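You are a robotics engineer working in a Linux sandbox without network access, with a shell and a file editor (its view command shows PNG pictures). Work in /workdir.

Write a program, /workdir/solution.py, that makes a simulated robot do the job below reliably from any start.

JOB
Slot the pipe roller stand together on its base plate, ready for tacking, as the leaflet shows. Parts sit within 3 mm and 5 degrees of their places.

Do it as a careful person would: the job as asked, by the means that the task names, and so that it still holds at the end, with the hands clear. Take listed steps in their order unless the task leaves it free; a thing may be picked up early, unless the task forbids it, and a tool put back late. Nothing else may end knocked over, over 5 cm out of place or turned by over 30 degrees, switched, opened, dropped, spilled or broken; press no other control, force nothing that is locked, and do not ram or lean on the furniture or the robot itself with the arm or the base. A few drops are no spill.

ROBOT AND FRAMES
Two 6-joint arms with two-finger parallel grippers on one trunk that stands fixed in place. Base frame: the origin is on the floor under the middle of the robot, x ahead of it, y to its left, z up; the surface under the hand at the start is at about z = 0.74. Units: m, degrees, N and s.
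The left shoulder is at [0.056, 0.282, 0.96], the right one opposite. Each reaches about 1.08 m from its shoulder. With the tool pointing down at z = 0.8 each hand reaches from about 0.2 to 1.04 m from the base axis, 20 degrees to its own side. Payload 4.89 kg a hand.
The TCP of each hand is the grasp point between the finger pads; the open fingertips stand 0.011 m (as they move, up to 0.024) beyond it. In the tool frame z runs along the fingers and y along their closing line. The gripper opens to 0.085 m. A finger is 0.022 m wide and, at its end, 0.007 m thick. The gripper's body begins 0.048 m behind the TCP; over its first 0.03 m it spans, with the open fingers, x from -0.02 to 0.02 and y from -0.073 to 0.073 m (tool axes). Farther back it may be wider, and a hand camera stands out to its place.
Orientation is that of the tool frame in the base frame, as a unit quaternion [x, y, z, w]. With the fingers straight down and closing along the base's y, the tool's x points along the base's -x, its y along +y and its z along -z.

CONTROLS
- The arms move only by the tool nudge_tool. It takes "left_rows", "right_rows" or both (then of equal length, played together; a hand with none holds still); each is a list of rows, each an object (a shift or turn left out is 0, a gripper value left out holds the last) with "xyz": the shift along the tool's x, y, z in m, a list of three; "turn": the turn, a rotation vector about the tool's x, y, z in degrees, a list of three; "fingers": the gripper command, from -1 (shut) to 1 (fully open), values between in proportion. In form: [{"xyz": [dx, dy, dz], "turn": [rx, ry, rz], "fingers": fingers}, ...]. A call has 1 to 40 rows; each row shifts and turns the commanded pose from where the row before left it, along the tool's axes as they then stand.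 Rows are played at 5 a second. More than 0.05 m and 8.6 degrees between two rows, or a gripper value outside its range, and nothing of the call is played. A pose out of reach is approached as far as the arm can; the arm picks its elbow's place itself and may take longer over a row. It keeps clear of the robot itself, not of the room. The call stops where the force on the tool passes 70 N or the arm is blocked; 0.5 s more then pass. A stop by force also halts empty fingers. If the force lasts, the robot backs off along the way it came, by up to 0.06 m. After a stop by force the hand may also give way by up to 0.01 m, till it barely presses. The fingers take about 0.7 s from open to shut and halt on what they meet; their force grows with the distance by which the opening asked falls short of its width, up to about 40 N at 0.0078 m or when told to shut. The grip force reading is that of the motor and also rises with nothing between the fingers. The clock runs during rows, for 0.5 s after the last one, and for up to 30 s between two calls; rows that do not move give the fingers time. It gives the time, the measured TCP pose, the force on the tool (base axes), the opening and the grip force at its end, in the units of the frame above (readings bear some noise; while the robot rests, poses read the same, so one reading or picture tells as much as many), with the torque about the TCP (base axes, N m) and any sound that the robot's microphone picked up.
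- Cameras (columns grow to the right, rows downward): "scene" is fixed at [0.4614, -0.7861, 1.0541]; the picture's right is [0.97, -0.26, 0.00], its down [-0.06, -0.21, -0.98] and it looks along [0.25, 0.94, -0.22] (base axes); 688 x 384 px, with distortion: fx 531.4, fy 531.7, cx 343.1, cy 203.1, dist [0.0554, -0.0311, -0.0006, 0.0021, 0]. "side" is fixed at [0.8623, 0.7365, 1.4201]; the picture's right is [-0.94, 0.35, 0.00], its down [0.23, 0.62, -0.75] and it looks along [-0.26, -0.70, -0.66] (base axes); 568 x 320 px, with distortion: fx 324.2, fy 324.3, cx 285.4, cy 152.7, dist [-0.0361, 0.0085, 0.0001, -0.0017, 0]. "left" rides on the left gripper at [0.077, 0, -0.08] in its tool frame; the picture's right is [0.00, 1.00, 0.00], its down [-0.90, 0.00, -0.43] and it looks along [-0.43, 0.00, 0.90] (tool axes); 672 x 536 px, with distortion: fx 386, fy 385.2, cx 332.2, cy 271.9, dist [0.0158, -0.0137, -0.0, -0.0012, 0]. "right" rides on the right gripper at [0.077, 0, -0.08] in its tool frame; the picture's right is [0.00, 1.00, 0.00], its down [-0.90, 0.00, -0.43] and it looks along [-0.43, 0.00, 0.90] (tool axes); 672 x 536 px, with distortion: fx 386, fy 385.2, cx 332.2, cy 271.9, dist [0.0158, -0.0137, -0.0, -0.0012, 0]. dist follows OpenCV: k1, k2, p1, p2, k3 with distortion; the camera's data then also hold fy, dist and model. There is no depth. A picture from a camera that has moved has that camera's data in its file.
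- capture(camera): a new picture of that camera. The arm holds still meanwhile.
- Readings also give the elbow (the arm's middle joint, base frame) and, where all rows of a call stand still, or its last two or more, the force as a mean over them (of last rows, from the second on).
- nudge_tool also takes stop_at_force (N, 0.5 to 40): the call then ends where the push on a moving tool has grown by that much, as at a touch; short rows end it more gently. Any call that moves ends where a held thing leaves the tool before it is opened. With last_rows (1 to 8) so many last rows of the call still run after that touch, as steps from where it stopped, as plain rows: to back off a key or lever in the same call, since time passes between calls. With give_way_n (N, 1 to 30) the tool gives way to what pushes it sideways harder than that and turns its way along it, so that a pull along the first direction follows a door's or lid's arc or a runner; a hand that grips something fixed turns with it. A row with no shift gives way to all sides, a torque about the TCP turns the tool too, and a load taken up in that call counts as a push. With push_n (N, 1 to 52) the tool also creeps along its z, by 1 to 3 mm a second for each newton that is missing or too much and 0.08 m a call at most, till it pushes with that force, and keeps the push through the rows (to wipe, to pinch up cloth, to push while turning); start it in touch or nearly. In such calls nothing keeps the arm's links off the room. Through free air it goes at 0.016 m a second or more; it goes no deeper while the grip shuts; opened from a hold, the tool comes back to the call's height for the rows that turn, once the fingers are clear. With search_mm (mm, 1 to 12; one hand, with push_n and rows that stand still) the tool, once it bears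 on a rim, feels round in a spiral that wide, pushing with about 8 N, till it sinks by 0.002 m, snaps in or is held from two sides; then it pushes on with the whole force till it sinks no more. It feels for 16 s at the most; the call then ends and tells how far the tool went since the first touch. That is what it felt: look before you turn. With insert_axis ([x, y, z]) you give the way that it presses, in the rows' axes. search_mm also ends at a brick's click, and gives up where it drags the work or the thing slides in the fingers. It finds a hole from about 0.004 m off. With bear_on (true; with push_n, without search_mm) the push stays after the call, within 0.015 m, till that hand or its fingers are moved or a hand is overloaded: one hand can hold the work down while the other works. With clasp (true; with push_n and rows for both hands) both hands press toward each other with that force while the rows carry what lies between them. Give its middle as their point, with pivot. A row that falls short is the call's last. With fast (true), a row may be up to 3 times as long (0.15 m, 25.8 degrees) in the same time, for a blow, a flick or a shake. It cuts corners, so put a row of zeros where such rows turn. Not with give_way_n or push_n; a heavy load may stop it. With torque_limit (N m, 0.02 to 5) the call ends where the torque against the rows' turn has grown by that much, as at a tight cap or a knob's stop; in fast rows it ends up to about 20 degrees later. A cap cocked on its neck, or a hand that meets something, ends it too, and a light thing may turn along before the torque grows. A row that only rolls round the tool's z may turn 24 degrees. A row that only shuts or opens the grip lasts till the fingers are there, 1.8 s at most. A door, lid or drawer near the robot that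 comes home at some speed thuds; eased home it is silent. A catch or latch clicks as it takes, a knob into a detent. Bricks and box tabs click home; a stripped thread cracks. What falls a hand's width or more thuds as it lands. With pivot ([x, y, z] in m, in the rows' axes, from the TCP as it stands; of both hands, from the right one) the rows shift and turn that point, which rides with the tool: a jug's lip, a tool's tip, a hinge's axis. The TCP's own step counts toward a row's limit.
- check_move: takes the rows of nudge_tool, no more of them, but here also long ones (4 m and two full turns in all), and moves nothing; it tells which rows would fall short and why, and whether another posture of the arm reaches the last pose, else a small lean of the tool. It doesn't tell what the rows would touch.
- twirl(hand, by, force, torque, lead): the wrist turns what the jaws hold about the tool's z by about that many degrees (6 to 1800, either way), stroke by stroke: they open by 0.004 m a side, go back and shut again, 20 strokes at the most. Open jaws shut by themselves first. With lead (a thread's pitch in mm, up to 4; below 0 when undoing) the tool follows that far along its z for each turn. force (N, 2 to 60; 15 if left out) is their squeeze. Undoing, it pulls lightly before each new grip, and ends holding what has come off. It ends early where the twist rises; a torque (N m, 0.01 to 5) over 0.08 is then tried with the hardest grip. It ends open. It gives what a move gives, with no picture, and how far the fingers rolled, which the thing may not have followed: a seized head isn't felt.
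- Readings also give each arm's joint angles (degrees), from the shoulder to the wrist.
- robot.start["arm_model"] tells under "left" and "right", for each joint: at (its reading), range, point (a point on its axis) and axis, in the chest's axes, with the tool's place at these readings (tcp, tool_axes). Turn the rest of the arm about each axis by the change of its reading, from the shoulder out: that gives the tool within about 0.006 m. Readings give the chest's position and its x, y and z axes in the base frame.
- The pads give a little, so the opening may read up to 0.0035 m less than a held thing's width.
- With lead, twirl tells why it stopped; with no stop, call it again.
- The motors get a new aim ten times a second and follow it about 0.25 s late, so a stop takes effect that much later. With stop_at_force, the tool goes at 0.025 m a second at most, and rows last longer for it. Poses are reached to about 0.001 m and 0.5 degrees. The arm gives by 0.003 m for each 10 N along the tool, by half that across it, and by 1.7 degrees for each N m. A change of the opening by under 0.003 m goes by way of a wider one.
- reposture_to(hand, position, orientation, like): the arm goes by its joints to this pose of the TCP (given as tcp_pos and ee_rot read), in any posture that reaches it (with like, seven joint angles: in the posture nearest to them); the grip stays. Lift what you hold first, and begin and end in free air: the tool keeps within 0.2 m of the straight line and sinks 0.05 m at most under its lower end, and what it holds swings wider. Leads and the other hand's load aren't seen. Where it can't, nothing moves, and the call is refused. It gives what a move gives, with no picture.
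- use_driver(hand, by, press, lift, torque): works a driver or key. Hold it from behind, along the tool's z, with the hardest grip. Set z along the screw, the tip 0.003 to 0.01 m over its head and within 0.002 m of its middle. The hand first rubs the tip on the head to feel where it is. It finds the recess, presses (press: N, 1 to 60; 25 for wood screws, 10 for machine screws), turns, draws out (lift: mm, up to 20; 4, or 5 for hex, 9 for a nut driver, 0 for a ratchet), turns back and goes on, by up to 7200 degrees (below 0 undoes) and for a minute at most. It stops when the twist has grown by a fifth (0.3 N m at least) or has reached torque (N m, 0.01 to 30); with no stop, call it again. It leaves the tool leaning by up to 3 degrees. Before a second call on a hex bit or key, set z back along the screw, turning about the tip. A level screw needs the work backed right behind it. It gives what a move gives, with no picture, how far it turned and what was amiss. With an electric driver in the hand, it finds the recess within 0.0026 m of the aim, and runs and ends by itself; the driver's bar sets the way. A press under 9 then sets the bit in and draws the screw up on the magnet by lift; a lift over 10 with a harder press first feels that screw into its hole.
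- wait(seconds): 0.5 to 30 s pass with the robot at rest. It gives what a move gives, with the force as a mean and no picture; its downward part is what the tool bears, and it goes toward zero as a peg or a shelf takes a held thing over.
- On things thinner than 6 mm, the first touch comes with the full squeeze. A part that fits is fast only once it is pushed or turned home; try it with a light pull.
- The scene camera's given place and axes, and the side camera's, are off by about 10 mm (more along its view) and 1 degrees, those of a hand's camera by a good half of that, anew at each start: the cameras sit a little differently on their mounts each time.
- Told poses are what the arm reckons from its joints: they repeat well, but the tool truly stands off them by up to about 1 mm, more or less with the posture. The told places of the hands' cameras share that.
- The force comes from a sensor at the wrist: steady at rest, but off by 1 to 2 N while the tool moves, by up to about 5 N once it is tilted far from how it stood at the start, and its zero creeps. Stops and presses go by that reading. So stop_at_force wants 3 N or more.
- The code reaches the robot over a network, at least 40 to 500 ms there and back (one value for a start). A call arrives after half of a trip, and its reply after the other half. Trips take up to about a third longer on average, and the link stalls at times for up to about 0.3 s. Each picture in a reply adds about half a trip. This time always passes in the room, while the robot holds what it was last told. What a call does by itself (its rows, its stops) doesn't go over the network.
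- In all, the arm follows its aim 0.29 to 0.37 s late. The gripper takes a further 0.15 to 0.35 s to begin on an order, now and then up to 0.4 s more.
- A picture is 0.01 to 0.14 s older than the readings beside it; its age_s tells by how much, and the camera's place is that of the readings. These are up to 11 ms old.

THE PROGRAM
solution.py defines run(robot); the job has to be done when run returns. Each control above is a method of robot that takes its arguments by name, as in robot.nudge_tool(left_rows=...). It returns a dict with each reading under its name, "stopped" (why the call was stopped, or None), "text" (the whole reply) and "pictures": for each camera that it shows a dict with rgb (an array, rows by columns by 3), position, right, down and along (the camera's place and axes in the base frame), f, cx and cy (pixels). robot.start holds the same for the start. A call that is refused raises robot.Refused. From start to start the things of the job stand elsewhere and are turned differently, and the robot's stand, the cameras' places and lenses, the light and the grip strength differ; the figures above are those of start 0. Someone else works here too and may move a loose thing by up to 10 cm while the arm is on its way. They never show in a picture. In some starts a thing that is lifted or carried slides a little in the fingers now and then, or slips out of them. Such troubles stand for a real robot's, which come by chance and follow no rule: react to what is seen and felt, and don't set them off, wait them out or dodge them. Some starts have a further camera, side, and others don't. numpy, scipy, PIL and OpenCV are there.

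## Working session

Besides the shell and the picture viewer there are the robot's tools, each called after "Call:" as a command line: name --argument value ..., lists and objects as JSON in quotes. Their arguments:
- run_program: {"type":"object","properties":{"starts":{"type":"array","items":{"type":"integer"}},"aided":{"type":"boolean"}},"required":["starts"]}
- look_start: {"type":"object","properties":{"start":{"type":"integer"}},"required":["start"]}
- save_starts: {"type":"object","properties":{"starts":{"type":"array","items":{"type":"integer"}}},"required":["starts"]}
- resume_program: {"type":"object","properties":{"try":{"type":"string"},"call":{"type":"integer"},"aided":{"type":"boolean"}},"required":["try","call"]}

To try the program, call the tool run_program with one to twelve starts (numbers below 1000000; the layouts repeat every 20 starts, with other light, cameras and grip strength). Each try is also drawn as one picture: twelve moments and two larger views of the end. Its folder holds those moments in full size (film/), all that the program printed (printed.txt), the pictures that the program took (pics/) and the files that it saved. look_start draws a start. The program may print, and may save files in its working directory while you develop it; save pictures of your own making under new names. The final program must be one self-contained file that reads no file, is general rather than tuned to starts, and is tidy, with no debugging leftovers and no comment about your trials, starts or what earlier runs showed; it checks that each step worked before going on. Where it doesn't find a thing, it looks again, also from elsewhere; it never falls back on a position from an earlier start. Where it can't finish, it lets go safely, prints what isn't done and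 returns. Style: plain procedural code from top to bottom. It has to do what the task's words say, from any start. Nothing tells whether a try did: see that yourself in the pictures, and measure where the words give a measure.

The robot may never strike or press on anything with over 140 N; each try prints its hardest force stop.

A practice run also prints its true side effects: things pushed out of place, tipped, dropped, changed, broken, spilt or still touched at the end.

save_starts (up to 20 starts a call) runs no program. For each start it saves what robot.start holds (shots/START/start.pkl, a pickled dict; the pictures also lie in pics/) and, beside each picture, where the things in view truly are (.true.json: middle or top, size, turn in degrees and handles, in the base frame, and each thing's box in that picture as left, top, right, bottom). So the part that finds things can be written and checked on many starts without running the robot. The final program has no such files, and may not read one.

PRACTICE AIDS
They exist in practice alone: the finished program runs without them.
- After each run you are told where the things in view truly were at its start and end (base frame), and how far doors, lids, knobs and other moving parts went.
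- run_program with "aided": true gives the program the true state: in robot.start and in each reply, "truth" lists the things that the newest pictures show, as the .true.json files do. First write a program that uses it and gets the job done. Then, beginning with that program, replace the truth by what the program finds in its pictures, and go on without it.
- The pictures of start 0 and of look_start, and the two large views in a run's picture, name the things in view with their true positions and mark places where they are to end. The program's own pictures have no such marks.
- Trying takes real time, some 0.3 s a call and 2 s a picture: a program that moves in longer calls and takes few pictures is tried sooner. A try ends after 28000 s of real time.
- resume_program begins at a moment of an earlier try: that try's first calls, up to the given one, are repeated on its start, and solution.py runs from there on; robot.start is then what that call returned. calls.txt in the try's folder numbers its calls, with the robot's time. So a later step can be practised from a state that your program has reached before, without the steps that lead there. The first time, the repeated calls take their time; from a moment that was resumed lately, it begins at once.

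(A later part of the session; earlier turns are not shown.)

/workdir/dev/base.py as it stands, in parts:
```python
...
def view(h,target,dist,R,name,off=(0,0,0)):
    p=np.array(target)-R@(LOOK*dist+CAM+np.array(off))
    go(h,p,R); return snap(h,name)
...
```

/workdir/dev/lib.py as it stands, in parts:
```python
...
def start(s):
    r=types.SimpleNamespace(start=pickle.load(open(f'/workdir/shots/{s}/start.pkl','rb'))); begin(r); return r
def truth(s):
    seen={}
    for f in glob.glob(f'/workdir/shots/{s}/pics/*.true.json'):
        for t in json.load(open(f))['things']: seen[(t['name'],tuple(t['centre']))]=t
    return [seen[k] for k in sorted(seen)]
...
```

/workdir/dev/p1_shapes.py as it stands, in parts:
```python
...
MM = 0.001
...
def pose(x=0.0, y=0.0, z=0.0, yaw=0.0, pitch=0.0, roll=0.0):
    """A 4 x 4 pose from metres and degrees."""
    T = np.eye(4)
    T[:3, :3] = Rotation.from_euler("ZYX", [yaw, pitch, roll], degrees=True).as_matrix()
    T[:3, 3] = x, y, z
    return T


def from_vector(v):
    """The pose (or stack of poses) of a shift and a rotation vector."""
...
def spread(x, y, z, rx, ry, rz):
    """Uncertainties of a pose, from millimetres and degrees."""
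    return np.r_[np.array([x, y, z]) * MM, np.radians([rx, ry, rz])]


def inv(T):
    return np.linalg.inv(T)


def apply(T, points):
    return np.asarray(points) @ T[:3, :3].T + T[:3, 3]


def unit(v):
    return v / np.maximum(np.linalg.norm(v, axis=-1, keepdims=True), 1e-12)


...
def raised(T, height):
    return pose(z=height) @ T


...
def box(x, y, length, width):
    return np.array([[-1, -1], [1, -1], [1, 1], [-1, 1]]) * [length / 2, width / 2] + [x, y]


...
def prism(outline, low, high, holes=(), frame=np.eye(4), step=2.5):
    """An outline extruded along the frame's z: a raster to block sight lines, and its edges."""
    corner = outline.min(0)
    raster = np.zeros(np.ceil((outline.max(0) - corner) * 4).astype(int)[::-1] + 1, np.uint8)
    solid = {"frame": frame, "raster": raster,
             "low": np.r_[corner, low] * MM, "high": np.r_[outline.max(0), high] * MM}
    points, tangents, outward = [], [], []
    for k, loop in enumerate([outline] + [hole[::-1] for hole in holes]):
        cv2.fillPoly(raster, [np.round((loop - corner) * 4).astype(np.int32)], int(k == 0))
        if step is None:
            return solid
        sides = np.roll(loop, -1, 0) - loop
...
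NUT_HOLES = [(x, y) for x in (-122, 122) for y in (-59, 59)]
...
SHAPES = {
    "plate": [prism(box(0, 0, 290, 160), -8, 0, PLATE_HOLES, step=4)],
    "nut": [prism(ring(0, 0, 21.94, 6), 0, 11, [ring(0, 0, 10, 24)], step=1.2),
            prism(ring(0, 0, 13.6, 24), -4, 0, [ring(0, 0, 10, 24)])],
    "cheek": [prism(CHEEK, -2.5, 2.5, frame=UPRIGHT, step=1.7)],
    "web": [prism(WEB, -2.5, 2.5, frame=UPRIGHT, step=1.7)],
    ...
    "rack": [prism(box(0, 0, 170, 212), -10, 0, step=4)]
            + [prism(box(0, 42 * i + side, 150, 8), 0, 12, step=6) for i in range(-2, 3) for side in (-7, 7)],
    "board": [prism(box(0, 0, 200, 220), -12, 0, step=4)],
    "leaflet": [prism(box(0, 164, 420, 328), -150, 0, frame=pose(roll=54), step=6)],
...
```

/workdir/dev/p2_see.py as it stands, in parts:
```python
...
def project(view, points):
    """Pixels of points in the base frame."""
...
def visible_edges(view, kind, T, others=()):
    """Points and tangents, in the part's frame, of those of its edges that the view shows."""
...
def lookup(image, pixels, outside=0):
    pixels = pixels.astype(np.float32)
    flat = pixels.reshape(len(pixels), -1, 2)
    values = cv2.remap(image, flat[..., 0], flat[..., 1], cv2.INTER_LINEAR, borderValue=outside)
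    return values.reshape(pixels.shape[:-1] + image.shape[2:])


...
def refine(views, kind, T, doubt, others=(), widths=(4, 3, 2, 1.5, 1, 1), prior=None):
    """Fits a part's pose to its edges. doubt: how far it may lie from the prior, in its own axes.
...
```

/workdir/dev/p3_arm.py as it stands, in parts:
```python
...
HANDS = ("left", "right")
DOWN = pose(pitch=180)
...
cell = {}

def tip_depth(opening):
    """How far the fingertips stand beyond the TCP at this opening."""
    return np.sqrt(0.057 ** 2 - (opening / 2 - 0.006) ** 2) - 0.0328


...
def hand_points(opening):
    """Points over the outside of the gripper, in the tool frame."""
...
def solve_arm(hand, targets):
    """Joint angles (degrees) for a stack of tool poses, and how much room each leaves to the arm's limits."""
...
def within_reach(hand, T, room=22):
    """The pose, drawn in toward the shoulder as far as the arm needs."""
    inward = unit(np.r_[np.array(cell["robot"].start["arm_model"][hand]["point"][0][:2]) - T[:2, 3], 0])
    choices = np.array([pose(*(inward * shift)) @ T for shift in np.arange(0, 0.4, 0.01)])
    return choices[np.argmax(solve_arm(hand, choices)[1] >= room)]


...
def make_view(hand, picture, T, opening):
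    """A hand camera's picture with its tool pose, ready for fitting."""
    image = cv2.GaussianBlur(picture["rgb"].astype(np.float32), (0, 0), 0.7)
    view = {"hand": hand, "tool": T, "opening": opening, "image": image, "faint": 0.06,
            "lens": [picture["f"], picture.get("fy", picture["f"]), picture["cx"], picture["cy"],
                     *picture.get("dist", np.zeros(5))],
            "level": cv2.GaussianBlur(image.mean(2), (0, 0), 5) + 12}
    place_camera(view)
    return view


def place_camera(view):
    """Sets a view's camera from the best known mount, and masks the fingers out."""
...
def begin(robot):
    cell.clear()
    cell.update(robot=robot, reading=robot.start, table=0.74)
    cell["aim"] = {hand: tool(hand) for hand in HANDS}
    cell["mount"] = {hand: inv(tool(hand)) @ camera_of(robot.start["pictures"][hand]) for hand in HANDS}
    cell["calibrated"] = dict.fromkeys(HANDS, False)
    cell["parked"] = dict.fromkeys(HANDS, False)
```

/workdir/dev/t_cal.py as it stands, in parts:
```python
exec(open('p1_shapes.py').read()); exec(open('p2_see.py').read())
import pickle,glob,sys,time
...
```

View /workdir/start0/pics/000_scene.png

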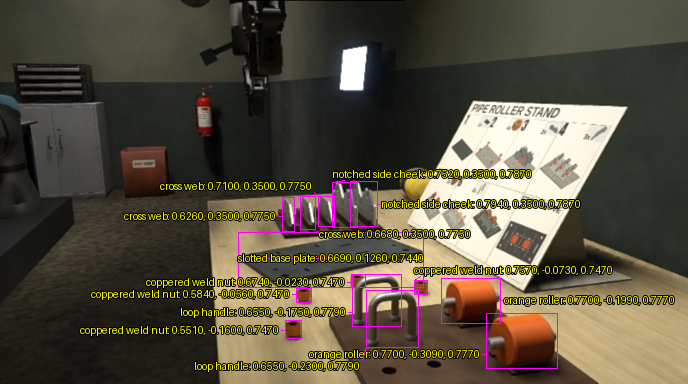

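```bash
cd /workdir; cat dev/t_cal2.py dev/base.py dev/mont.py; ls start0/pics shots/0 shots/0/pics; cat solution.py | head -60; grep -E "nut|plate|---" layouts.txt | awk '/---/{printf "\n%s:",$2} /nut/{printf " n%s%s%s",$4,$5,$6} /plate/{printf " P%s%s %s",$4,$5,$10}'
```

```text
from t_cal import *
out=pickle.load(open('/tmp/cal.pkl','rb'))
for (s,h),(P,res) in out.items():
  for which in (2,3):
    def f(x,full=False):
        M=MOUNT@from_vector(x[:6]); Q=P@from_vector(x[6:])
        r=[]
        for e in res:
            tool=e[2]@inv(MOUNT) if which==2 else e[3]
            true=Q@e[0]@inv(M)
            D=pose(*tool[:3,3]); v=to_vector(inv(D)@true@inv(tool)@D)
            r.append(v/spread(1,1,1,1,1,1))
        return np.array(r) if full else (np.array(r)*[1,1,1,3,3,3]).ravel()
    x=least_squares(f,np.zeros(12),x_scale=1e-3).x; r=f(x,True)
    print(s,h,'cam' if which==2 else 'tcp',x/np.tile(spread(1,1,1,1,1,1),2),'rms',r.std(0))
    if s==9 and h=='right' and which==3: print(r)
import numpy as np, cv2, pickle
from scipy.spatial.transform import Rotation as Rot
np.set_printoptions(precision=4, suppress=True, linewidth=200)
S = {}
def pose(h):
    r = S['r']
    return np.array(r[h+'_tcp_pos']), Rot.from_quat(r[h+'_ee_rot']).as_matrix()
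def down(yaw=0., pitch=0., roll=0.):
    return (Rot.from_euler('z', yaw, degrees=True)*Rot.from_euler('y', -pitch, degrees=True)*Rot.from_euler('x', roll, degrees=True)).as_matrix() @ np.diag([-1.,1,-1])
def rows_to(p0,R0,p1,R1,step=0.04,ang=8.):
    rv = Rot.from_matrix(R0.T@R1).as_rotvec()
    n = int(max(1,np.ceil(np.linalg.norm(p1-p0)/step),np.ceil(np.degrees(np.linalg.norm(rv))/ang)))
    rows=[]
    for i in range(n):
        R = R0@Rot.from_rotvec(rv*i/n).as_matrix()
        rows.append({'xyz':(R.T@(p1-p0)/n).tolist(),'turn':np.degrees(rv/n).tolist()})
    return rows
def nudge(h,rows,**k):
    S['r']=S['robot'].nudge_tool(**{h+'_rows':rows},**k); return S['r']
def go(h,p,R,**k):
    p0,R0=pose(h); p=np.array(p,float)
    rows=rows_to(p0,R0,p,R,k.pop('step',0.04))
    while rows:
        r=nudge(h,rows[:40],**k); rows=rows[40:]
    p1,R1=pose(h)
    print('go',h,p,'err',(p1-p)*1000,np.degrees(Rot.from_matrix(R.T@R1).as_rotvec()),r['stopped'],list(r.get('pictures',{})),r['t'],r[h+'_joint angles'])
    return r
def snap(cam,name):
    r=S['robot'].capture(camera=cam)
    p=r['pictures'][cam]
    pickle.dump({'pic':p,'r':{k:v for k,v in S['r'].items() if k!='pictures'},'truth':r.get('truth')},open(name+'.pkl','wb'))
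    cv2.imwrite(name+'.png',p['rgb'][...,::-1])
    return r
CAM=np.array([0.077,0,-0.08]); LOOK=np.array([-0.43,0,0.9]);LOOK/=np.linalg.norm(LOOK)
def view(h,target,dist,R,name,off=(0,0,0)):
    p=np.array(target)-R@(LOOK*dist+CAM+np.array(off))
    go(h,p,R); return snap(h,name)
def grip(h,w):
    f=-1 if w<=0 else min(1,-1+2*w/0.085)
    r=nudge(h,[{'fingers':f}]); print('grip',h,w,r[h+'_gripper_width'],r[h+'_grasp_force'],r[h+'_force'],r['t'],r['stopped']); return r
def tr(name,near):
    t=[t for t in S['robot'].capture(camera='side')['truth'] if name in t['name']]
    if t: print(min(t,key=lambda t:np.linalg.norm(np.array(t['centre'][:2])-near[:2])))
import sys,cv2,numpy as np
out,cols,sc=sys.argv[1],int(sys.argv[2]),float(sys.argv[3])
ims=[]
for f in sys.argv[4:]:
    im=cv2.imread(f); im=cv2.resize(im,None,fx=sc,fy=sc,interpolation=cv2.INTER_AREA if sc<1 else cv2.INTER_CUBIC)
    if ims: im=cv2.resize(im,ims[0].shape[1::-1])
    cv2.putText(im,f.split('/')[-1][:-4],(4,14),0,0.5,(0,255,255),1); ims.append(im)
while len(ims)%cols: ims.append(np.zeros_like(ims[0]))
cv2.imwrite(out,np.vstack([np.hstack(ims[i:i+cols]) for i in range(0,len(ims),cols)]))
shots/0:
pics
start.pkl

shots/0/pics:
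000_left.json
000_left.png
000_left.true.json
000_right.json
000_right.png
000_right.true.json
000_scene.json
000_scene.png
000_scene.true.json
000_side.json
000_side.png
000_side.true.json

start0/pics:
000_left.json
000_left.png
000_right.json
000_right.png
000_scene.json
000_scene.png
000_side.json
000_side.png
import numpy as np, cv2, pickle
from scipy.spatial.transform import Rotation as Rot
np.set_printoptions(precision=4, suppress=True, linewidth=200)
S = {}
def pose(h):
    r = S['r']
    return np.array(r[h+'_tcp_pos']), Rot.from_quat(r[h+'_ee_rot']).as_matrix()
def down(yaw=0., pitch=0., roll=0.):
    return (Rot.from_euler('z', yaw, degrees=True)*Rot.from_euler('y', -pitch, degrees=True)*Rot.from_euler('x', roll, degrees=True)).as_matrix() @ np.diag([-1.,1,-1])
def rows_to(p0,R0,p1,R1,step=0.04,ang=8.):
    rv = Rot.from_matrix(R0.T@R1).as_rotvec()
    n = int(max(1,np.ceil(np.linalg.norm(p1-p0)/step),np.ceil(np.degrees(np.linalg.norm(rv))/ang)))
    rows=[]
    for i in range(n):
        R = R0@Rot.from_rotvec(rv*i/n).as_matrix()
        rows.append({'xyz':(R.T@(p1-p0)/n).tolist(),'turn':np.degrees(rv/n).tolist()})
    return rows
def nudge(h,rows,**k):
    S['r']=S['robot'].nudge_tool(**{h+'_rows':rows},**k); return S['r']
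def go(h,p,R,**k):
    p0,R0=pose(h); p=np.array(p,float)
    rows=rows_to(p0,R0,p,R,k.pop('step',0.04))
    while rows:
        r=nudge(h,rows[:40],**k); rows=rows[40:]
    p1,R1=pose(h)
    pass
    return r
def snap(cam,name):
    r=S['robot'].capture(camera=cam)
    p=r['pictures'][cam]
    pickle.dump({'pic':p,'r':{k:v for k,v in S['r'].items() if k!='pictures'},'truth':r.get('truth')},open(name+'.pkl','wb'))
    cv2.imwrite(name+'.png',p['rgb'][...,::-1])
    return r
CAM=np.array([0.077,0,-0.08]); LOOK=np.array([-0.43,0,0.9]);LOOK/=np.linalg.norm(LOOK)
def view(h,target,dist,R,name,off=(0,0,0)):
    p=np.array(target)-R@(LOOK*dist+CAM+np.array(off))
    go(h,p,R); return snap(h,name)
def grip(h,w):
    f=-1 if w<=0 else min(1,-1+2*w/0.085)
    r=nudge(h,[{'fingers':f}]); return r
def tr(name,near):
    t=[t for t in S['robot'].capture(camera='side')['truth'] if name in t['name']]
    if t: print(min(t,key=lambda t:np.linalg.norm(np.array(t['centre'][:2])-near[:2])))
def run(robot):
    S['robot']=robot; S['r']=robot.start
    go('left',[0.6,0.25,1.05],down(-90,0))
    go('left',[0.6,0.25,1.0],down(-90,40))
    def shot(n,d=0.17,z=0.95,off=-0.02):
        view('left',[0.65,-0.1,z],d,down(-90,64),n,off=(off,0,0))
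    go('right',[0.65,-0.1,0.92],down(0)); shot('g_side',0.35,1.0,-0.0)
    go('right',[0.65,-0.1,0.92],down(90)); snap('left','g_85')
    for w in (56,30,5):
        grip('right',w/1000); snap('left','g_%d'%w)
    go('left',[0.6,0.25,1.0],down(-90,40))
    for nm,x,y,z,yaw,w in [('handle',0.655,-0.23,0.818,0,0.04),('nut',0.5515,-0.16,0.771,-69+90,0.04)]:
        grip('right',w)
        go('right',[x,y,0.90],down(yaw))
        go('right',[x,y,z],down(yaw),step=0.01,stop_at_force=8)
        grip('right',0)
        r=go('right',[x,y,0.90],down(yaw),step=0.02)

0: n[0.551,-0.16,0.747] n[0.584,-0.056,0.747] n[0.674,-0.023,0.747] n[0.757,-0.073,0.747] P[0.669,0.126, 17.0
1: n[0.653,-0.373,0.747] n[0.825,-0.449,0.747] n[0.911,-0.378,0.747] n[0.932,-0.091,0.747] P[0.804,0.062, 20.0
2: n[0.61,-0.284,0.747] n[0.759,-0.051,0.755] n[0.809,0.04,0.755] n[0.938,-0.135,0.747] P[0.779,0.103, -71.0
3: n[0.556,-0.268,0.747] n[0.812,-0.446,0.747] n[0.83,-0.127,0.747] n[0.898,-0.28,0.747] P[0.701,0.067, -98.0
4: n[0.502,-0.328,0.747] n[0.521,-0.119,0.747] n[0.557,-0.481,0.747] n[0.853,-0.479,0.747] P[0.657,0.009, 90.0
5: n[0.772,0.019,0.755] n[0.773,-0.498,0.747] n[0.857,-0.157,0.747] n[0.887,-0.323,0.747] P[0.789,0.028, -88.0
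6: n[0.419,0.131,0.747] n[0.46,-0.234,0.747] n[0.549,-0.359,0.747] n[0.715,-0.005,0.747] P[0.611,0.175, -87.0
7: n[0.635,-0.066,0.747] n[0.638,-0.131,0.747] n[0.682,-0.06,0.747] n[0.849,-0.141,0.747] P[0.605,0.059, 3.0
8: n[0.652,0.046,0.747] n[0.744,0.045,0.747] n[0.759,-0.293,0.747] n[0.905,-0.1,0.747] P[0.669,0.178, -179.0
9: n[0.766,-0.091,0.755] n[0.787,0.036,0.755] n[0.82,-0.476,0.747] n[0.952,-0.294,0.747] P[0.704,0.007, -17.0
10: n[0.563,-0.106,0.747] n[0.563,0.024,0.747] n[0.748,-0.021,0.755] n[0.894,-0.237,0.747] P[0.747,0.105, -68.0
11: n[0.56,-0.273,0.747] n[0.64,-0.047,0.747] n[0.675,0.014,0.747] n[0.774,-0.412,0.747] P[0.806,0.07, 96.0
12: n[0.589,-0.3,0.747] n[0.665,-0.294,0.747] n[0.696,-0.008,0.747] n[0.742,0.008,0.747] P[0.579,0.19, 101.0
13: n[0.569,-0.064,0.747] n[0.579,0.005,0.747] n[0.761,-0.013,0.755] n[0.772,-0.08,0.755] P[0.746,0.036, -102.0
14: n[0.548,-0.359,0.747] n[0.657,0.013,0.749] n[0.811,-0.134,0.755] n[0.851,-0.192,0.747] P[0.751,0.007, -92.0
15: n[0.558,-0.23,0.747] n[0.586,-0.072,0.747] n[0.605,-0.154,0.747] n[0.74,0.19,0.755] P[0.721,0.159, -10.0
16: n[0.494,-0.22,0.747] n[0.52,-0.466,0.747] n[0.528,-0.025,0.755] n[0.651,-0.486,0.747] P[0.608,0.021, -109.0
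17: n[0.63,-0.084,0.755] n[0.741,-0.018,0.755] n[0.764,-0.451,0.747] n[0.846,-0.142,0.747] P[0.676,-0.01, -72.0
18: n[0.532,-0.187,0.747] n[0.819,-0.121,0.747] n[0.821,-0.517,0.747] n[0.858,-0.41,0.747] P[0.658,0.027, -87.0
19: n[0.638,-0.313,0.747] n[0.754,-0.114,0.747] n[0.933,-0.11,0.747] n[1.035,-0.195,0.747] P[0.776,0.18, -2.0
```

```bash
cd /workdir/dev; python - <<'E'
s=open('p1_shapes.py').read()
s=s.replace("42 * i + side, 150, 8)","42 * i + side, 160, 8)").replace("box(0, 0, 200, 220), -12","box(0, 0, 210, 220), -12")
s=s.replace('''    corner = outline.min(0)
    raster''','''    corner = outline.min(0)
    raster''')
open('p1_shapes.py','w').write(s)
s=open('p2_see.py').read()
s+='''

def edge_field(image, level, faint):
    """The direction of the picture's edges as doubled angles, of length 1 where an edge is clear."""
    gx, gy = cv2.Sobel(image, -1, 1, 0, scale=1 / 8), cv2.Sobel(image, -1, 0, 1, scale=1 / 8)
    xx, xy, yy = (gx * gx).sum(2), (gx * gy).sum(2), (gy * gy).sum(2)
    return np.dstack([xx - yy, 2 * xy]) / (xx + yy + (faint * level) ** 2)[..., None]


def shifts(x=(0,), y=(0,), z=(0,), rx=(0,), ry=(0,), rz=(0,)):
    """All combinations of these shifts (mm) and turns (degrees), as poses."""
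    return from_vector(np.stack(np.meshgrid(x, y, z, rx, ry, rz), -1).reshape(-1, 6) * spread(1, 1, 1, 1, 1, 1))


def match(view, points, tangents, poses, blur=0.8):
    """How well the picture's edges run along these model edges, for each pose of a stack."""
    field = cv2.GaussianBlur(view["field"] * view["free"][..., None], (0, 0), blur)
    ends = np.vstack([points, points + 0.2 * MM * tangents])
    scores = []
    for part in np.array_split(poses, len(poses) * len(ends) // 300000 + 1):
        pixels = project(view, ends @ part[:, :3, :3].transpose(0, 2, 1) + part[:, None, :3, 3])
        dx, dy = np.moveaxis(unit(pixels[:, len(points):] - pixels[:, :len(points)]), 2, 0)
        found = lookup(field, pixels[:, :len(points)])
        scores.append((found[..., 0] * (dy * dy - dx * dx) - found[..., 1] * 2 * dx * dy).mean(1))
    return np.concatenate(scores)


def locate(view, kind, T, steps, doubt, others=(), tries=3):
    """Fits a part that lies at T or some of the steps away from it. Returns its pose and the share of edges found."""
    points, tangents = visible_edges(view, kind, T, others)
    if len(points) < 12:
        return T, 0.0
    sparse = slice(None, None, len(points) // 200 + 1)
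    poses = T @ steps
    scores = match(view, points[sparse], tangents[sparse], poses)
    corners = project(view, points[::len(points) // 8] @ poses[:, :3, :3].transpose(0, 2, 1) + poses[:, None, :3, 3])
    fits = []
    for _ in range(tries):
        best = scores.argmax()
        fits.append(refine([view], kind, poses[best], doubt, others, (2.5, 2, 1.5, 1, 1, 1), T)[:2])
        scores[np.linalg.norm(corners - corners[best], axis=2).max(1) < 6] = -1
    return max(fits, key=lambda fit: fit[1])
'''
open('p2_see.py','w').write(s)
s=open('p3_arm.py').read()
s=s.replace('''    place_camera(view)
    return view''','''    view["field"] = edge_field(image, view["level"], view["faint"])
    place_camera(view)
    return view''')
s=s.replace('''    """The pose, drawn in toward the shoulder as far as the arm needs."""''','''    """The pose, drawn in toward the shoulder as far as the arm needs and until in front of the leaflet."""''')
s=s.replace('''    return choices[np.argmax(solve_arm(hand, choices)[1] >= room)]''','''    good = solve_arm(hand, choices)[1] >= room
    for leaflet in of_kind("leaflet"):
        good &= apply(inv(leaflet["pose"]), choices[:, :3, 3])[:, 1] < -0.02
    return choices[good.argmax()]''')
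s=s.replace('''def tip_depth(opening):''','''def of_kind(kind):
    return [thing for thing in cell["things"] if thing["kind"] == kind]


def scenery(*left_out):
    """The kinds and poses of all known things but these."""
    return [(thing["kind"], thing["pose"]) for thing in cell["things"]
            if not any(thing is other for other in left_out)]


def tip_depth(opening):''')
s=s.replace("table=0.74)","table=0.74, things=[])")
open('p3_arm.py','w').write(s)
E
cat > p5_plan.py <<'E'


# ---------------------------------------------------------------- choosing grips

# In the leaflet's order. seats: on the plate. turns: the yaws at which a part looks the same.
# width, approach, release: openings of the fingers. tips: their height on the part.
# clear: the height over its seat at which the part touches nothing. All in mm and degrees.
PARTS = {
    "nut": {"seats": [(x, y, 0, 90) for x, y in NUT_HOLES], "turns": range(0, 360, 60),
            "width": 19, "approach": 34, "release": 28, "tips": 1.5, "clear": 12, "rolls": (0,)},
    "cheek": {"seats": [(0, -28, 0, 0), (0, 28, 0, 0)], "turns": (0, 180),
              "width": 5, "approach": 22, "release": 16, "tips": 14, "clear": 15, "rolls": (0,)},
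    "web": {"seats": [(0, 0, 0, 90), (-80, 0, 0, 90), (80, 0, 0, 90)], "turns": (0, 180),
            "width": 5, "approach": 22, "release": 16, "tips": 16, "clear": 50, "rolls": (0,)},
    "roller": {"seats": [(-48, 0, 55, 90), (48, 0, 55, 90)], "turns": (0, 180),
               "width": 50, "approach": 66, "release": 58, "tips": -8, "clear": 45, "rolls": (0, -12, 12)},
    "handle": {"seats": [(-122, 0, 0, 90), (122, 0, 0, 90)], "turns": (0, 180),
               "width": 10, "approach": 28, "release": 20, "tips": 43, "clear": 15, "rolls": (0, -12, 12, -24, 24)},
}
TILTS = (0, -10, 10, -20, 20, -30, 30, -40, 40)
HOVER = 0.07


def seats_of(kind):
    return [pose(x * MM, y * MM, z * MM, yaw) for x, y, z, yaw in PARTS[kind]["seats"]]


def grips_of(kind):
    """Tool poses in the part's frame, and how awkward each is."""
    sizes = PARTS[kind]
    grips, costs = [], []
    for tilt in TILTS:
        for roll in sizes["rolls"]:
            slope = np.sin(np.radians(tilt))
            if kind == "nut":
                middle, beyond = pose(-8 * MM * slope, 0, (sizes["tips"] + 11 * abs(slope)) * MM), 0
            else:
                level = {"roller": 0, "handle": 55}.get(kind, 28)
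                middle, beyond = pose(z=level * MM), (level - sizes["tips"]) * MM
            back = tip_depth(sizes["width"] * MM) - beyond
            grips.append(middle @ pose(pitch=tilt, roll=roll) @ pose(z=back) @ DOWN)
            costs.append((tilt / 20) ** 2 + abs(roll) / 8)
    return np.array(grips), np.array(costs)


def clearance(points, things):
    """For each row of points, how near it comes to the table or to one of the things."""
    nearest = np.minimum(points[..., 2] - cell["table"], 0.02)
    for kind, T in things:
        for solid in SHAPES[kind]:
            if "raster" not in solid:
                continue
            if "distance" not in solid:
                outside = 1 - np.pad(solid["raster"], 100)
                solid["distance"] = cv2.distanceTransform(outside, cv2.DIST_L2, 5) * MM / 4
            local = apply(inv(T @ solid["frame"]), points)
            near = ((local > solid["low"] - 0.02) & (local < solid["high"] + 0.02)).all(-1)
            local = local[near]
            column, row = np.round((local[:, :2] - solid["low"][:2]) * 4 / MM + 100).astype(int).T
            above = np.maximum(0, np.maximum(local[:, 2] - solid["high"][2], solid["low"][2] - local[:, 2]))
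            nearest[near] = np.minimum(nearest[near], np.hypot(solid["distance"][row, column], above))
    return nearest.min(-1)


def access(hand, kind, T, opening, obstacles):
    """For each grip, the cost of bringing the hand to a part at this pose, and the part's best turn for that."""
    grips = grips_of(kind)[0]
    turns = np.array([pose(yaw=turn) for turn in PARTS[kind]["turns"]])
    tools = (T @ turns[None] @ grips[:, None]).reshape(-1, 4, 4)
    room = solve_arm(hand, np.r_[tools, raised(tools, HOVER)])[1].reshape(2, -1).min(0)
    cost = np.where((room > 8) & (tools[:, 2, 2] < -0.6), (np.maximum(45 - room, 0) / 18) ** 2, np.inf)
    cost += 0.2 * tools[:, 0, 0] + 2 * (1 + tools[:, 2, 2])
    obstacles = [(other, U) for other, U in obstacles if np.linalg.norm(U[:3, 3] - T[:3, 3]) < 0.42]
    possible = np.isfinite(cost)
    points = hand_points(opening * MM) @ tools[possible, :3, :3].transpose(0, 2, 1) + tools[possible, None, :3, 3]
    space = clearance(points, obstacles) / MM
    cost[possible] += np.where(space > 0.8, np.maximum(6 - space, 0) ** 2 / 10, np.inf)
    cost = cost.reshape(len(grips), len(turns))
    return cost.min(1), turns[cost.argmin(1)]


def routes(part, targets):
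    """For each target pose, the best way to take the part there: cost, hand, grip, turn here and turn there."""
    kind, obstacles = part["kind"], scenery(part)
    grips, awkward = grips_of(kind)
    best = [{"cost": np.inf} for _ in targets]
    for hand in HANDS:
        here, turns_here = access(hand, kind, part["pose"], PARTS[kind]["approach"], obstacles)
        if np.isinf(here).all():
            continue
        for k, target in enumerate(targets):
            there, turns_there = access(hand, kind, target, PARTS[kind]["release"], obstacles)
            cost = here + there + awkward
            g = cost.argmin()
            if cost[g] < best[k]["cost"]:
                best[k] = {"cost": cost[g], "hand": hand, "grip": grips[g],
                           "here": turns_here[g], "there": turns_there[g]}
    return best
E
cat >> lib.py <<'E'
KIND={'coppered weld nut':'nut','cross web':'web','loop handle':'handle','notched side cheek':'cheek','orange roller':'roller','slotted base plate':'plate'}
def from_truth(ts):
    out=[]
    for t in ts:
        x,y,z=t['centre']; k=KIND.get(t['name'])
        if k=='plate': T=pose(x,y,z+.004,t['yaw'])
        elif k=='nut': T=pose(x,y,z-.0035,t['yaw']+90)
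        elif k=='web': T=pose(x,y,z-.0185,t['yaw'])
        elif k=='cheek': T=pose(x,y,z-.0305,t['yaw'])
        elif k=='handle': T=pose(x,y,z-.0265,t['yaw']+90)
        elif k=='roller': T=pose(x,y,z,t['yaw']+90)
        elif 'leaflet' in t['name']: k='leaflet'; T=pose(x-.0965,y-.003,.74,-88)
        else: continue
        out.append({'kind':k,'pose':T})
    w=[t['pose'][:3,3] for t in out if t['kind'] in('web','cheek')]
    if len(w)==5: out.append({'kind':'rack','pose':pose(*np.mean(w,0)[:2],.75,90)})
    w=[t['pose'][:3,3] for t in out if t['kind']=='roller']
    if len(w)==2: out.append({'kind':'board','pose':pose(*(np.mean(w,0)[:2]-[.065,0]),.752)})
    return out
E
python - <<'E'
import sys; sys.path.insert(0,'/workdir/dev')
from lib import *
for t in truth(0): print(t)
E
cat > t_plan.py <<'E'
from lib import *
import sys
for s in map(int,sys.argv[1:]):
    start(s); cell['things']=from_truth(truth(s)); P=of_kind('plate')[0]['pose']; line=f'{s}:'; t0=time.time()
    for kind in PARTS:
        free=seats_of(kind)
        for part in of_kind(kind):
            r=routes(part,[P@S for S in free]); c=[x['cost'] for x in r]
            k=int(np.argmax([x if np.isfinite(x) else -1 for x in c]))
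            line+=f" {kind[0]}["+' '.join('%.1f'%x for x in c)+']'+(r[k].get('hand','-')[0])
            part['pose']=P@free.pop(k)
    print(line,'%.0fs'%(time.time()-t0),flush=True)
E
python t_plan.py 0 1 19
```

```text
{'name': 'coppered weld nut', 'centre': [0.551, -0.16, 0.747], 'size': [0.019, 0.022, 0.015], 'yaw': -69.0, 'tilt': 0, 'foot_top_z': [0.74, 0.755]}
{'name': 'coppered weld nut', 'centre': [0.584, -0.056, 0.747], 'size': [0.019, 0.022, 0.015], 'yaw': 146.0, 'tilt': 0, 'foot_top_z': [0.74, 0.755]}
{'name': 'coppered weld nut', 'centre': [0.674, -0.023, 0.747], 'size': [0.019, 0.022, 0.015], 'yaw': -108.0, 'tilt': 0, 'foot_top_z': [0.74, 0.755], 'box': [18, 290, 46, 314]}
{'name': 'coppered weld nut', 'centre': [0.757, -0.073, 0.747], 'size': [0.019, 0.022, 0.015], 'yaw': -86.0, 'tilt': 0, 'foot_top_z': [0.74, 0.755], 'box': [-4, 357, 25, 380]}
{'name': 'cross web', 'centre': [0.626, 0.35, 0.775], 'size': [0.136, 0.005, 0.051], 'yaw': -90.0, 'tilt': 0, 'foot_top_z': [0.75, 0.801], 'box': [343, 265, 497, 290]}
{'name': 'cross web', 'centre': [0.668, 0.35, 0.775], 'size': [0.136, 0.005, 0.051], 'yaw': -90.0, 'tilt': 0, 'foot_top_z': [0.75, 0.801], 'box': [342, 305, 489, 333]}
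{'name': 'cross web', 'centre': [0.71, 0.35, 0.775], 'size': [0.136, 0.005, 0.051], 'yaw': -90.0, 'tilt': 0, 'foot_top_z': [0.75, 0.801], 'box': [341, 343, 468, 372]}
{'name': 'loop handle', 'centre': [0.655, -0.23, 0.779], 'size': [0.015, 0.063, 0.069], 'yaw': -90.0, 'tilt': 0, 'foot_top_z': [0.745, 0.814]}
{'name': 'loop handle', 'centre': [0.655, -0.175, 0.779], 'size': [0.015, 0.063, 0.069], 'yaw': -90.0, 'tilt': 0, 'foot_top_z': [0.745, 0.814]}
{'name': 'notched side cheek', 'centre': [0.752, 0.35, 0.787], 'size': [0.19, 0.005, 0.075], 'yaw': -90.0, 'tilt': 0, 'foot_top_z': [0.75, 0.825], 'box': [312, 371, 464, 428]}
{'name': 'notched side cheek', 'centre': [0.794, 0.35, 0.787], 'size': [0.19, 0.005, 0.075], 'yaw': -90.0, 'tilt': 0, 'foot_top_z': [0.75, 0.825], 'box': [313, 402, 482, 461]}
{'name': 'orange roller', 'centre': [0.77, -0.309, 0.777], 'size': [0.05, 0.05, 0.076], 'yaw': -90.0, 'tilt': 90, 'foot_top_z': [0.751, 0.803]}
{'name': 'orange roller', 'centre': [0.77, -0.199, 0.777], 'size': [0.05, 0.05, 0.076], 'yaw': -90.0, 'tilt': 90, 'foot_top_z': [0.751, 0.803]}
{'name': 'slotted base plate', 'centre': [0.669, 0.126, 0.744], 'size': [0.29, 0.16, 0.008], 'yaw': 17.0, 'tilt': 0, 'foot_top_z': [0.74, 0.748], 'box': [22, 121, 308, 420]}
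0: n[1.3 1.3 1.3 1.4]l n[1.2 1.2 1.2]l n[1.2 1.2]l n[1.2]l c[inf inf]- c[-0.1]l w[-0.0 -0.0 -0.0]l w[-0.0 -0.0]l w[-0.0]l r[-0.0 0.2]r r[-0.0]r h[-0.3 0.1]l h[-0.3]r 6s
1: n[1.2 1.2 4.4 4.4]l n[1.3 1.3 5.7]r n[1.3 1.3]r n[2.3]r c[inf inf]- c[-0.1]l w[-0.0 -0.0 0.7]l w[-0.0 -0.0]l w[-0.0]l r[-0.0 2.3]r r[-0.0]r h[-0.3 2.3]l h[-0.3]r 4s
19: n[1.3 1.6 2.5 2.9]l n[1.4 1.7 1.8]l n[2.2 2.2]r n[4.5]r c[inf inf]- c[-0.1]l w[0.0 0.0 0.0]l w[0.0 0.0]l w[0.0]l r[1.5 3.5]r r[1.5]r h[-0.2 2.3]l h[-0.2]r 4s
```

```bash
cd /workdir/dev; sed -i 's/"release": 16, "tips": 14, "clear": 15/"release": 16, "tips": 18, "clear": 15/' p5_plan.py; (python t_plan.py 0 1 2 3 4 5 6 7 8 9 > /tmp/p1.txt & python t_plan.py 10 11 12 13 14 15 16 17 18 19 > /tmp/p2.txt; wait); cat /tmp/p1.txt /tmp/p2.txt
```

```text
0: n[1.3 1.3 1.3 1.4]l n[1.2 1.2 1.2]l n[1.2 1.2]l n[1.2]l c[0.5 0.5]l c[-0.2]l w[-0.0 -0.0 -0.0]l w[-0.0 -0.0]l w[-0.0]l r[-0.0 0.2]r r[-0.0]r h[-0.3 0.1]l h[-0.3]r 6s
1: n[1.2 1.2 4.4 4.4]l n[1.3 1.3 5.7]r n[1.3 1.3]r n[2.3]r c[0.5 0.5]l c[-0.2]l w[-0.0 -0.0 0.7]l w[-0.0 -0.0]l w[-0.0]l r[-0.0 2.3]r r[-0.0]r h[-0.3 2.3]l h[-0.3]r 4s
2: n[1.6 1.6 1.4 1.8]l n[1.2 1.2 1.2]l n[1.3 1.3]l n[1.9]r c[0.6 0.6]l c[-0.1]l w[-0.2 -0.2 -0.2]l w[-0.2 -0.2]l w[-0.2]l r[1.1 0.5]r r[0.5]r h[-0.1 -0.2]l h[-0.2]r 5s
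3: n[1.2 1.2 1.2 1.2]l n[2.5 1.2 1.2]r n[7.9 7.9]l n[1.2]r c[0.6 0.6]l c[-0.0]l w[-0.2 -0.2 -0.2]l w[-0.2 -0.2]l w[-0.2]l r[-0.2 -0.2]r r[-0.2]r h[0.2 -0.4]r h[-0.4]r 5s
4: n[1.4 1.4 1.4 1.4]l n[1.3 1.3 1.3]l n[1.3 1.3]r n[1.2]r c[0.7 0.7]l c[-0.0]l w[-0.2 -0.2 -0.2]l w[-0.2 -0.2]l w[-0.2]l r[-0.2 -0.2]r r[-0.2]r h[-0.4 -0.4]r h[-0.4]r 6s
5: n[1.2 1.3 1.2 1.3]l n[1.6 1.2 1.3]r n[1.3 1.3]r n[1.2]r c[0.6 0.7]l c[-0.0]l w[-0.2 -0.2 0.1]l w[-0.2 -0.2]l w[-0.2]l r[0.7 -0.2]r r[-0.2]r h[0.9 -0.4]r h[-0.4]r 5s
6: n[1.3 1.6 1.2 1.2]l n[1.3 1.2 1.2]l n[1.4 1.4]r n[1.3]l c[0.6 0.6]l c[-0.0]l w[0.1 0.1 0.1]l w[-0.2 -0.2]l w[-0.2]l r[-0.2 -0.2]r r[-0.2]l h[-0.4 -0.4]l h[-0.4]l 7s
7: n[1.3 1.3 1.3 1.3]l n[1.3 1.3 1.3]r n[1.3 1.3]l n[1.3]r c[0.5 0.5]l c[-0.2]l w[0.0 0.0 0.0]l w[0.0 0.0]l w[0.0]l r[0.0 0.0]r r[0.0]r h[-0.2 -0.2]r h[-0.2]r 7s
8: n[1.3 1.3 1.3 1.3]l n[1.3 1.3 1.3]l n[1.4 1.4]r n[1.6]r c[0.5 0.5]l c[-0.2]l w[0.0 0.0 0.0]l w[0.0 0.0]l w[0.0]l r[1.3 0.0]r r[0.0]r h[-0.2 -0.2]l h[-0.2]l 6s
9: n[1.2 1.2 1.2 1.6]l n[1.2 1.2 1.3]r n[1.2 1.2]r n[1.6]r c[0.5 0.5]l c[-0.2]l w[-0.0 -0.0 -0.0]l w[-0.0 -0.0]l w[-0.0]l r[-0.0 -0.0]r r[-0.0]r h[-0.3 -0.2]r h[-0.3]r 6s
10: n[1.3 1.3 inf 1.6]r n[1.3 1.3 inf]l n[1.3 1.3]l n[1.3]r c[0.6 0.6]l c[-0.1]l w[-0.2 -0.2 -0.2]l w[-0.2 -0.2]l w[-0.2]l r[0.6 -0.1]r r[-0.1]r h[-0.4 -0.4]l h[-0.4]r 5s
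11: n[1.7 1.3 1.3 1.3]r n[1.2 1.3 1.2]l n[1.3 1.3]l n[1.7]r c[0.6 0.6]l c[-0.0]l w[-0.2 0.0 -0.2]l w[-0.2 -0.2]l w[-0.2]l r[0.3 1.5]r r[0.3]r h[-0.4 0.9]l h[-0.4]r 5s
12: n[1.3 1.3 1.7 1.3]l n[1.4 1.4 1.4]r n[1.3 1.3]l n[1.2]r c[0.6 0.6]l c[-0.0]l w[-0.2 -0.2 -0.2]l w[-0.2 -0.2]l w[-0.2]l r[-0.2 -0.2]r r[-0.2]l h[-0.4 -0.4]l h[-0.4]l 6s
13: n[1.3 1.3 1.3 1.4]r n[1.2 1.2 1.2]l n[1.2 1.2]l n[4.1]r c[0.6 0.6]l c[-0.0]l w[-0.2 -0.2 -0.2]l w[-0.2 -0.2]l w[-0.2]l r[-0.0 -0.2]r r[-0.2]r h[0.9 -0.4]l h[-0.4]r 5s
14: n[1.4 1.9 1.4 1.8]l n[2.8 2.8 3.4]l n[1.4 1.4]r n[1.3]r c[0.6 0.6]l c[-0.0]l w[-0.2 -0.2 -0.2]l w[-0.2 -0.2]l w[-0.2]l r[-0.2 -0.2]r r[-0.2]r h[-0.1 -0.4]r h[-0.4]r 5s
15: n[1.2 1.2 1.2 1.2]l n[1.3 1.3 1.3]l n[1.3 1.3]l n[1.2]l c[0.5 0.5]l c[-0.2]l w[-0.0 -0.0 -0.0]l w[-0.0 -0.0]l w[-0.0]l r[0.0 1.7]r r[0.0]r h[-0.2 -0.2]l h[-0.2]l 5s
16: n[1.2 1.2 1.2 1.2]l n[1.6 1.6 1.6]r n[1.2 1.2]l n[1.3]r c[0.6 0.6]l c[-0.1]l w[-0.2 -0.2 -0.2]l w[-0.2 -0.2]l w[-0.2]l r[-0.2 -0.2]r r[-0.2]r h[-0.4 -0.4]r h[-0.4]r 6s
17: n[1.2 1.2 1.2 1.2]l n[1.3 1.3 1.3]l n[1.3 1.3]r n[1.2]r c[0.6 0.6]l c[-0.1]l w[-0.2 -0.2 -0.2]l w[-0.2 -0.2]l w[-0.2]l r[-0.2 -0.2]r r[-0.2]r h[-0.4 -0.4]r h[-0.4]r 5s
18: n[1.2 1.2 1.2 1.2]l n[1.4 1.2 1.2]r n[1.2 1.2]r n[1.2]r c[0.6 0.6]l c[-0.0]l w[-0.2 -0.2 -0.2]l w[-0.2 -0.2]l w[-0.2]l r[-0.2 -0.2]r r[-0.2]r h[-0.4 -0.4]r h[-0.4]r 6s
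19: n[1.3 1.6 2.5 2.9]l n[1.4 1.7 1.8]l n[2.2 2.2]r n[4.5]r c[0.5 0.5]l c[-0.2]l w[0.0 0.0 0.0]l w[0.0 0.0]l w[0.0]l r[1.5 3.5]r r[1.5]r h[-0.2 2.3]l h[-0.2]r 4s
```

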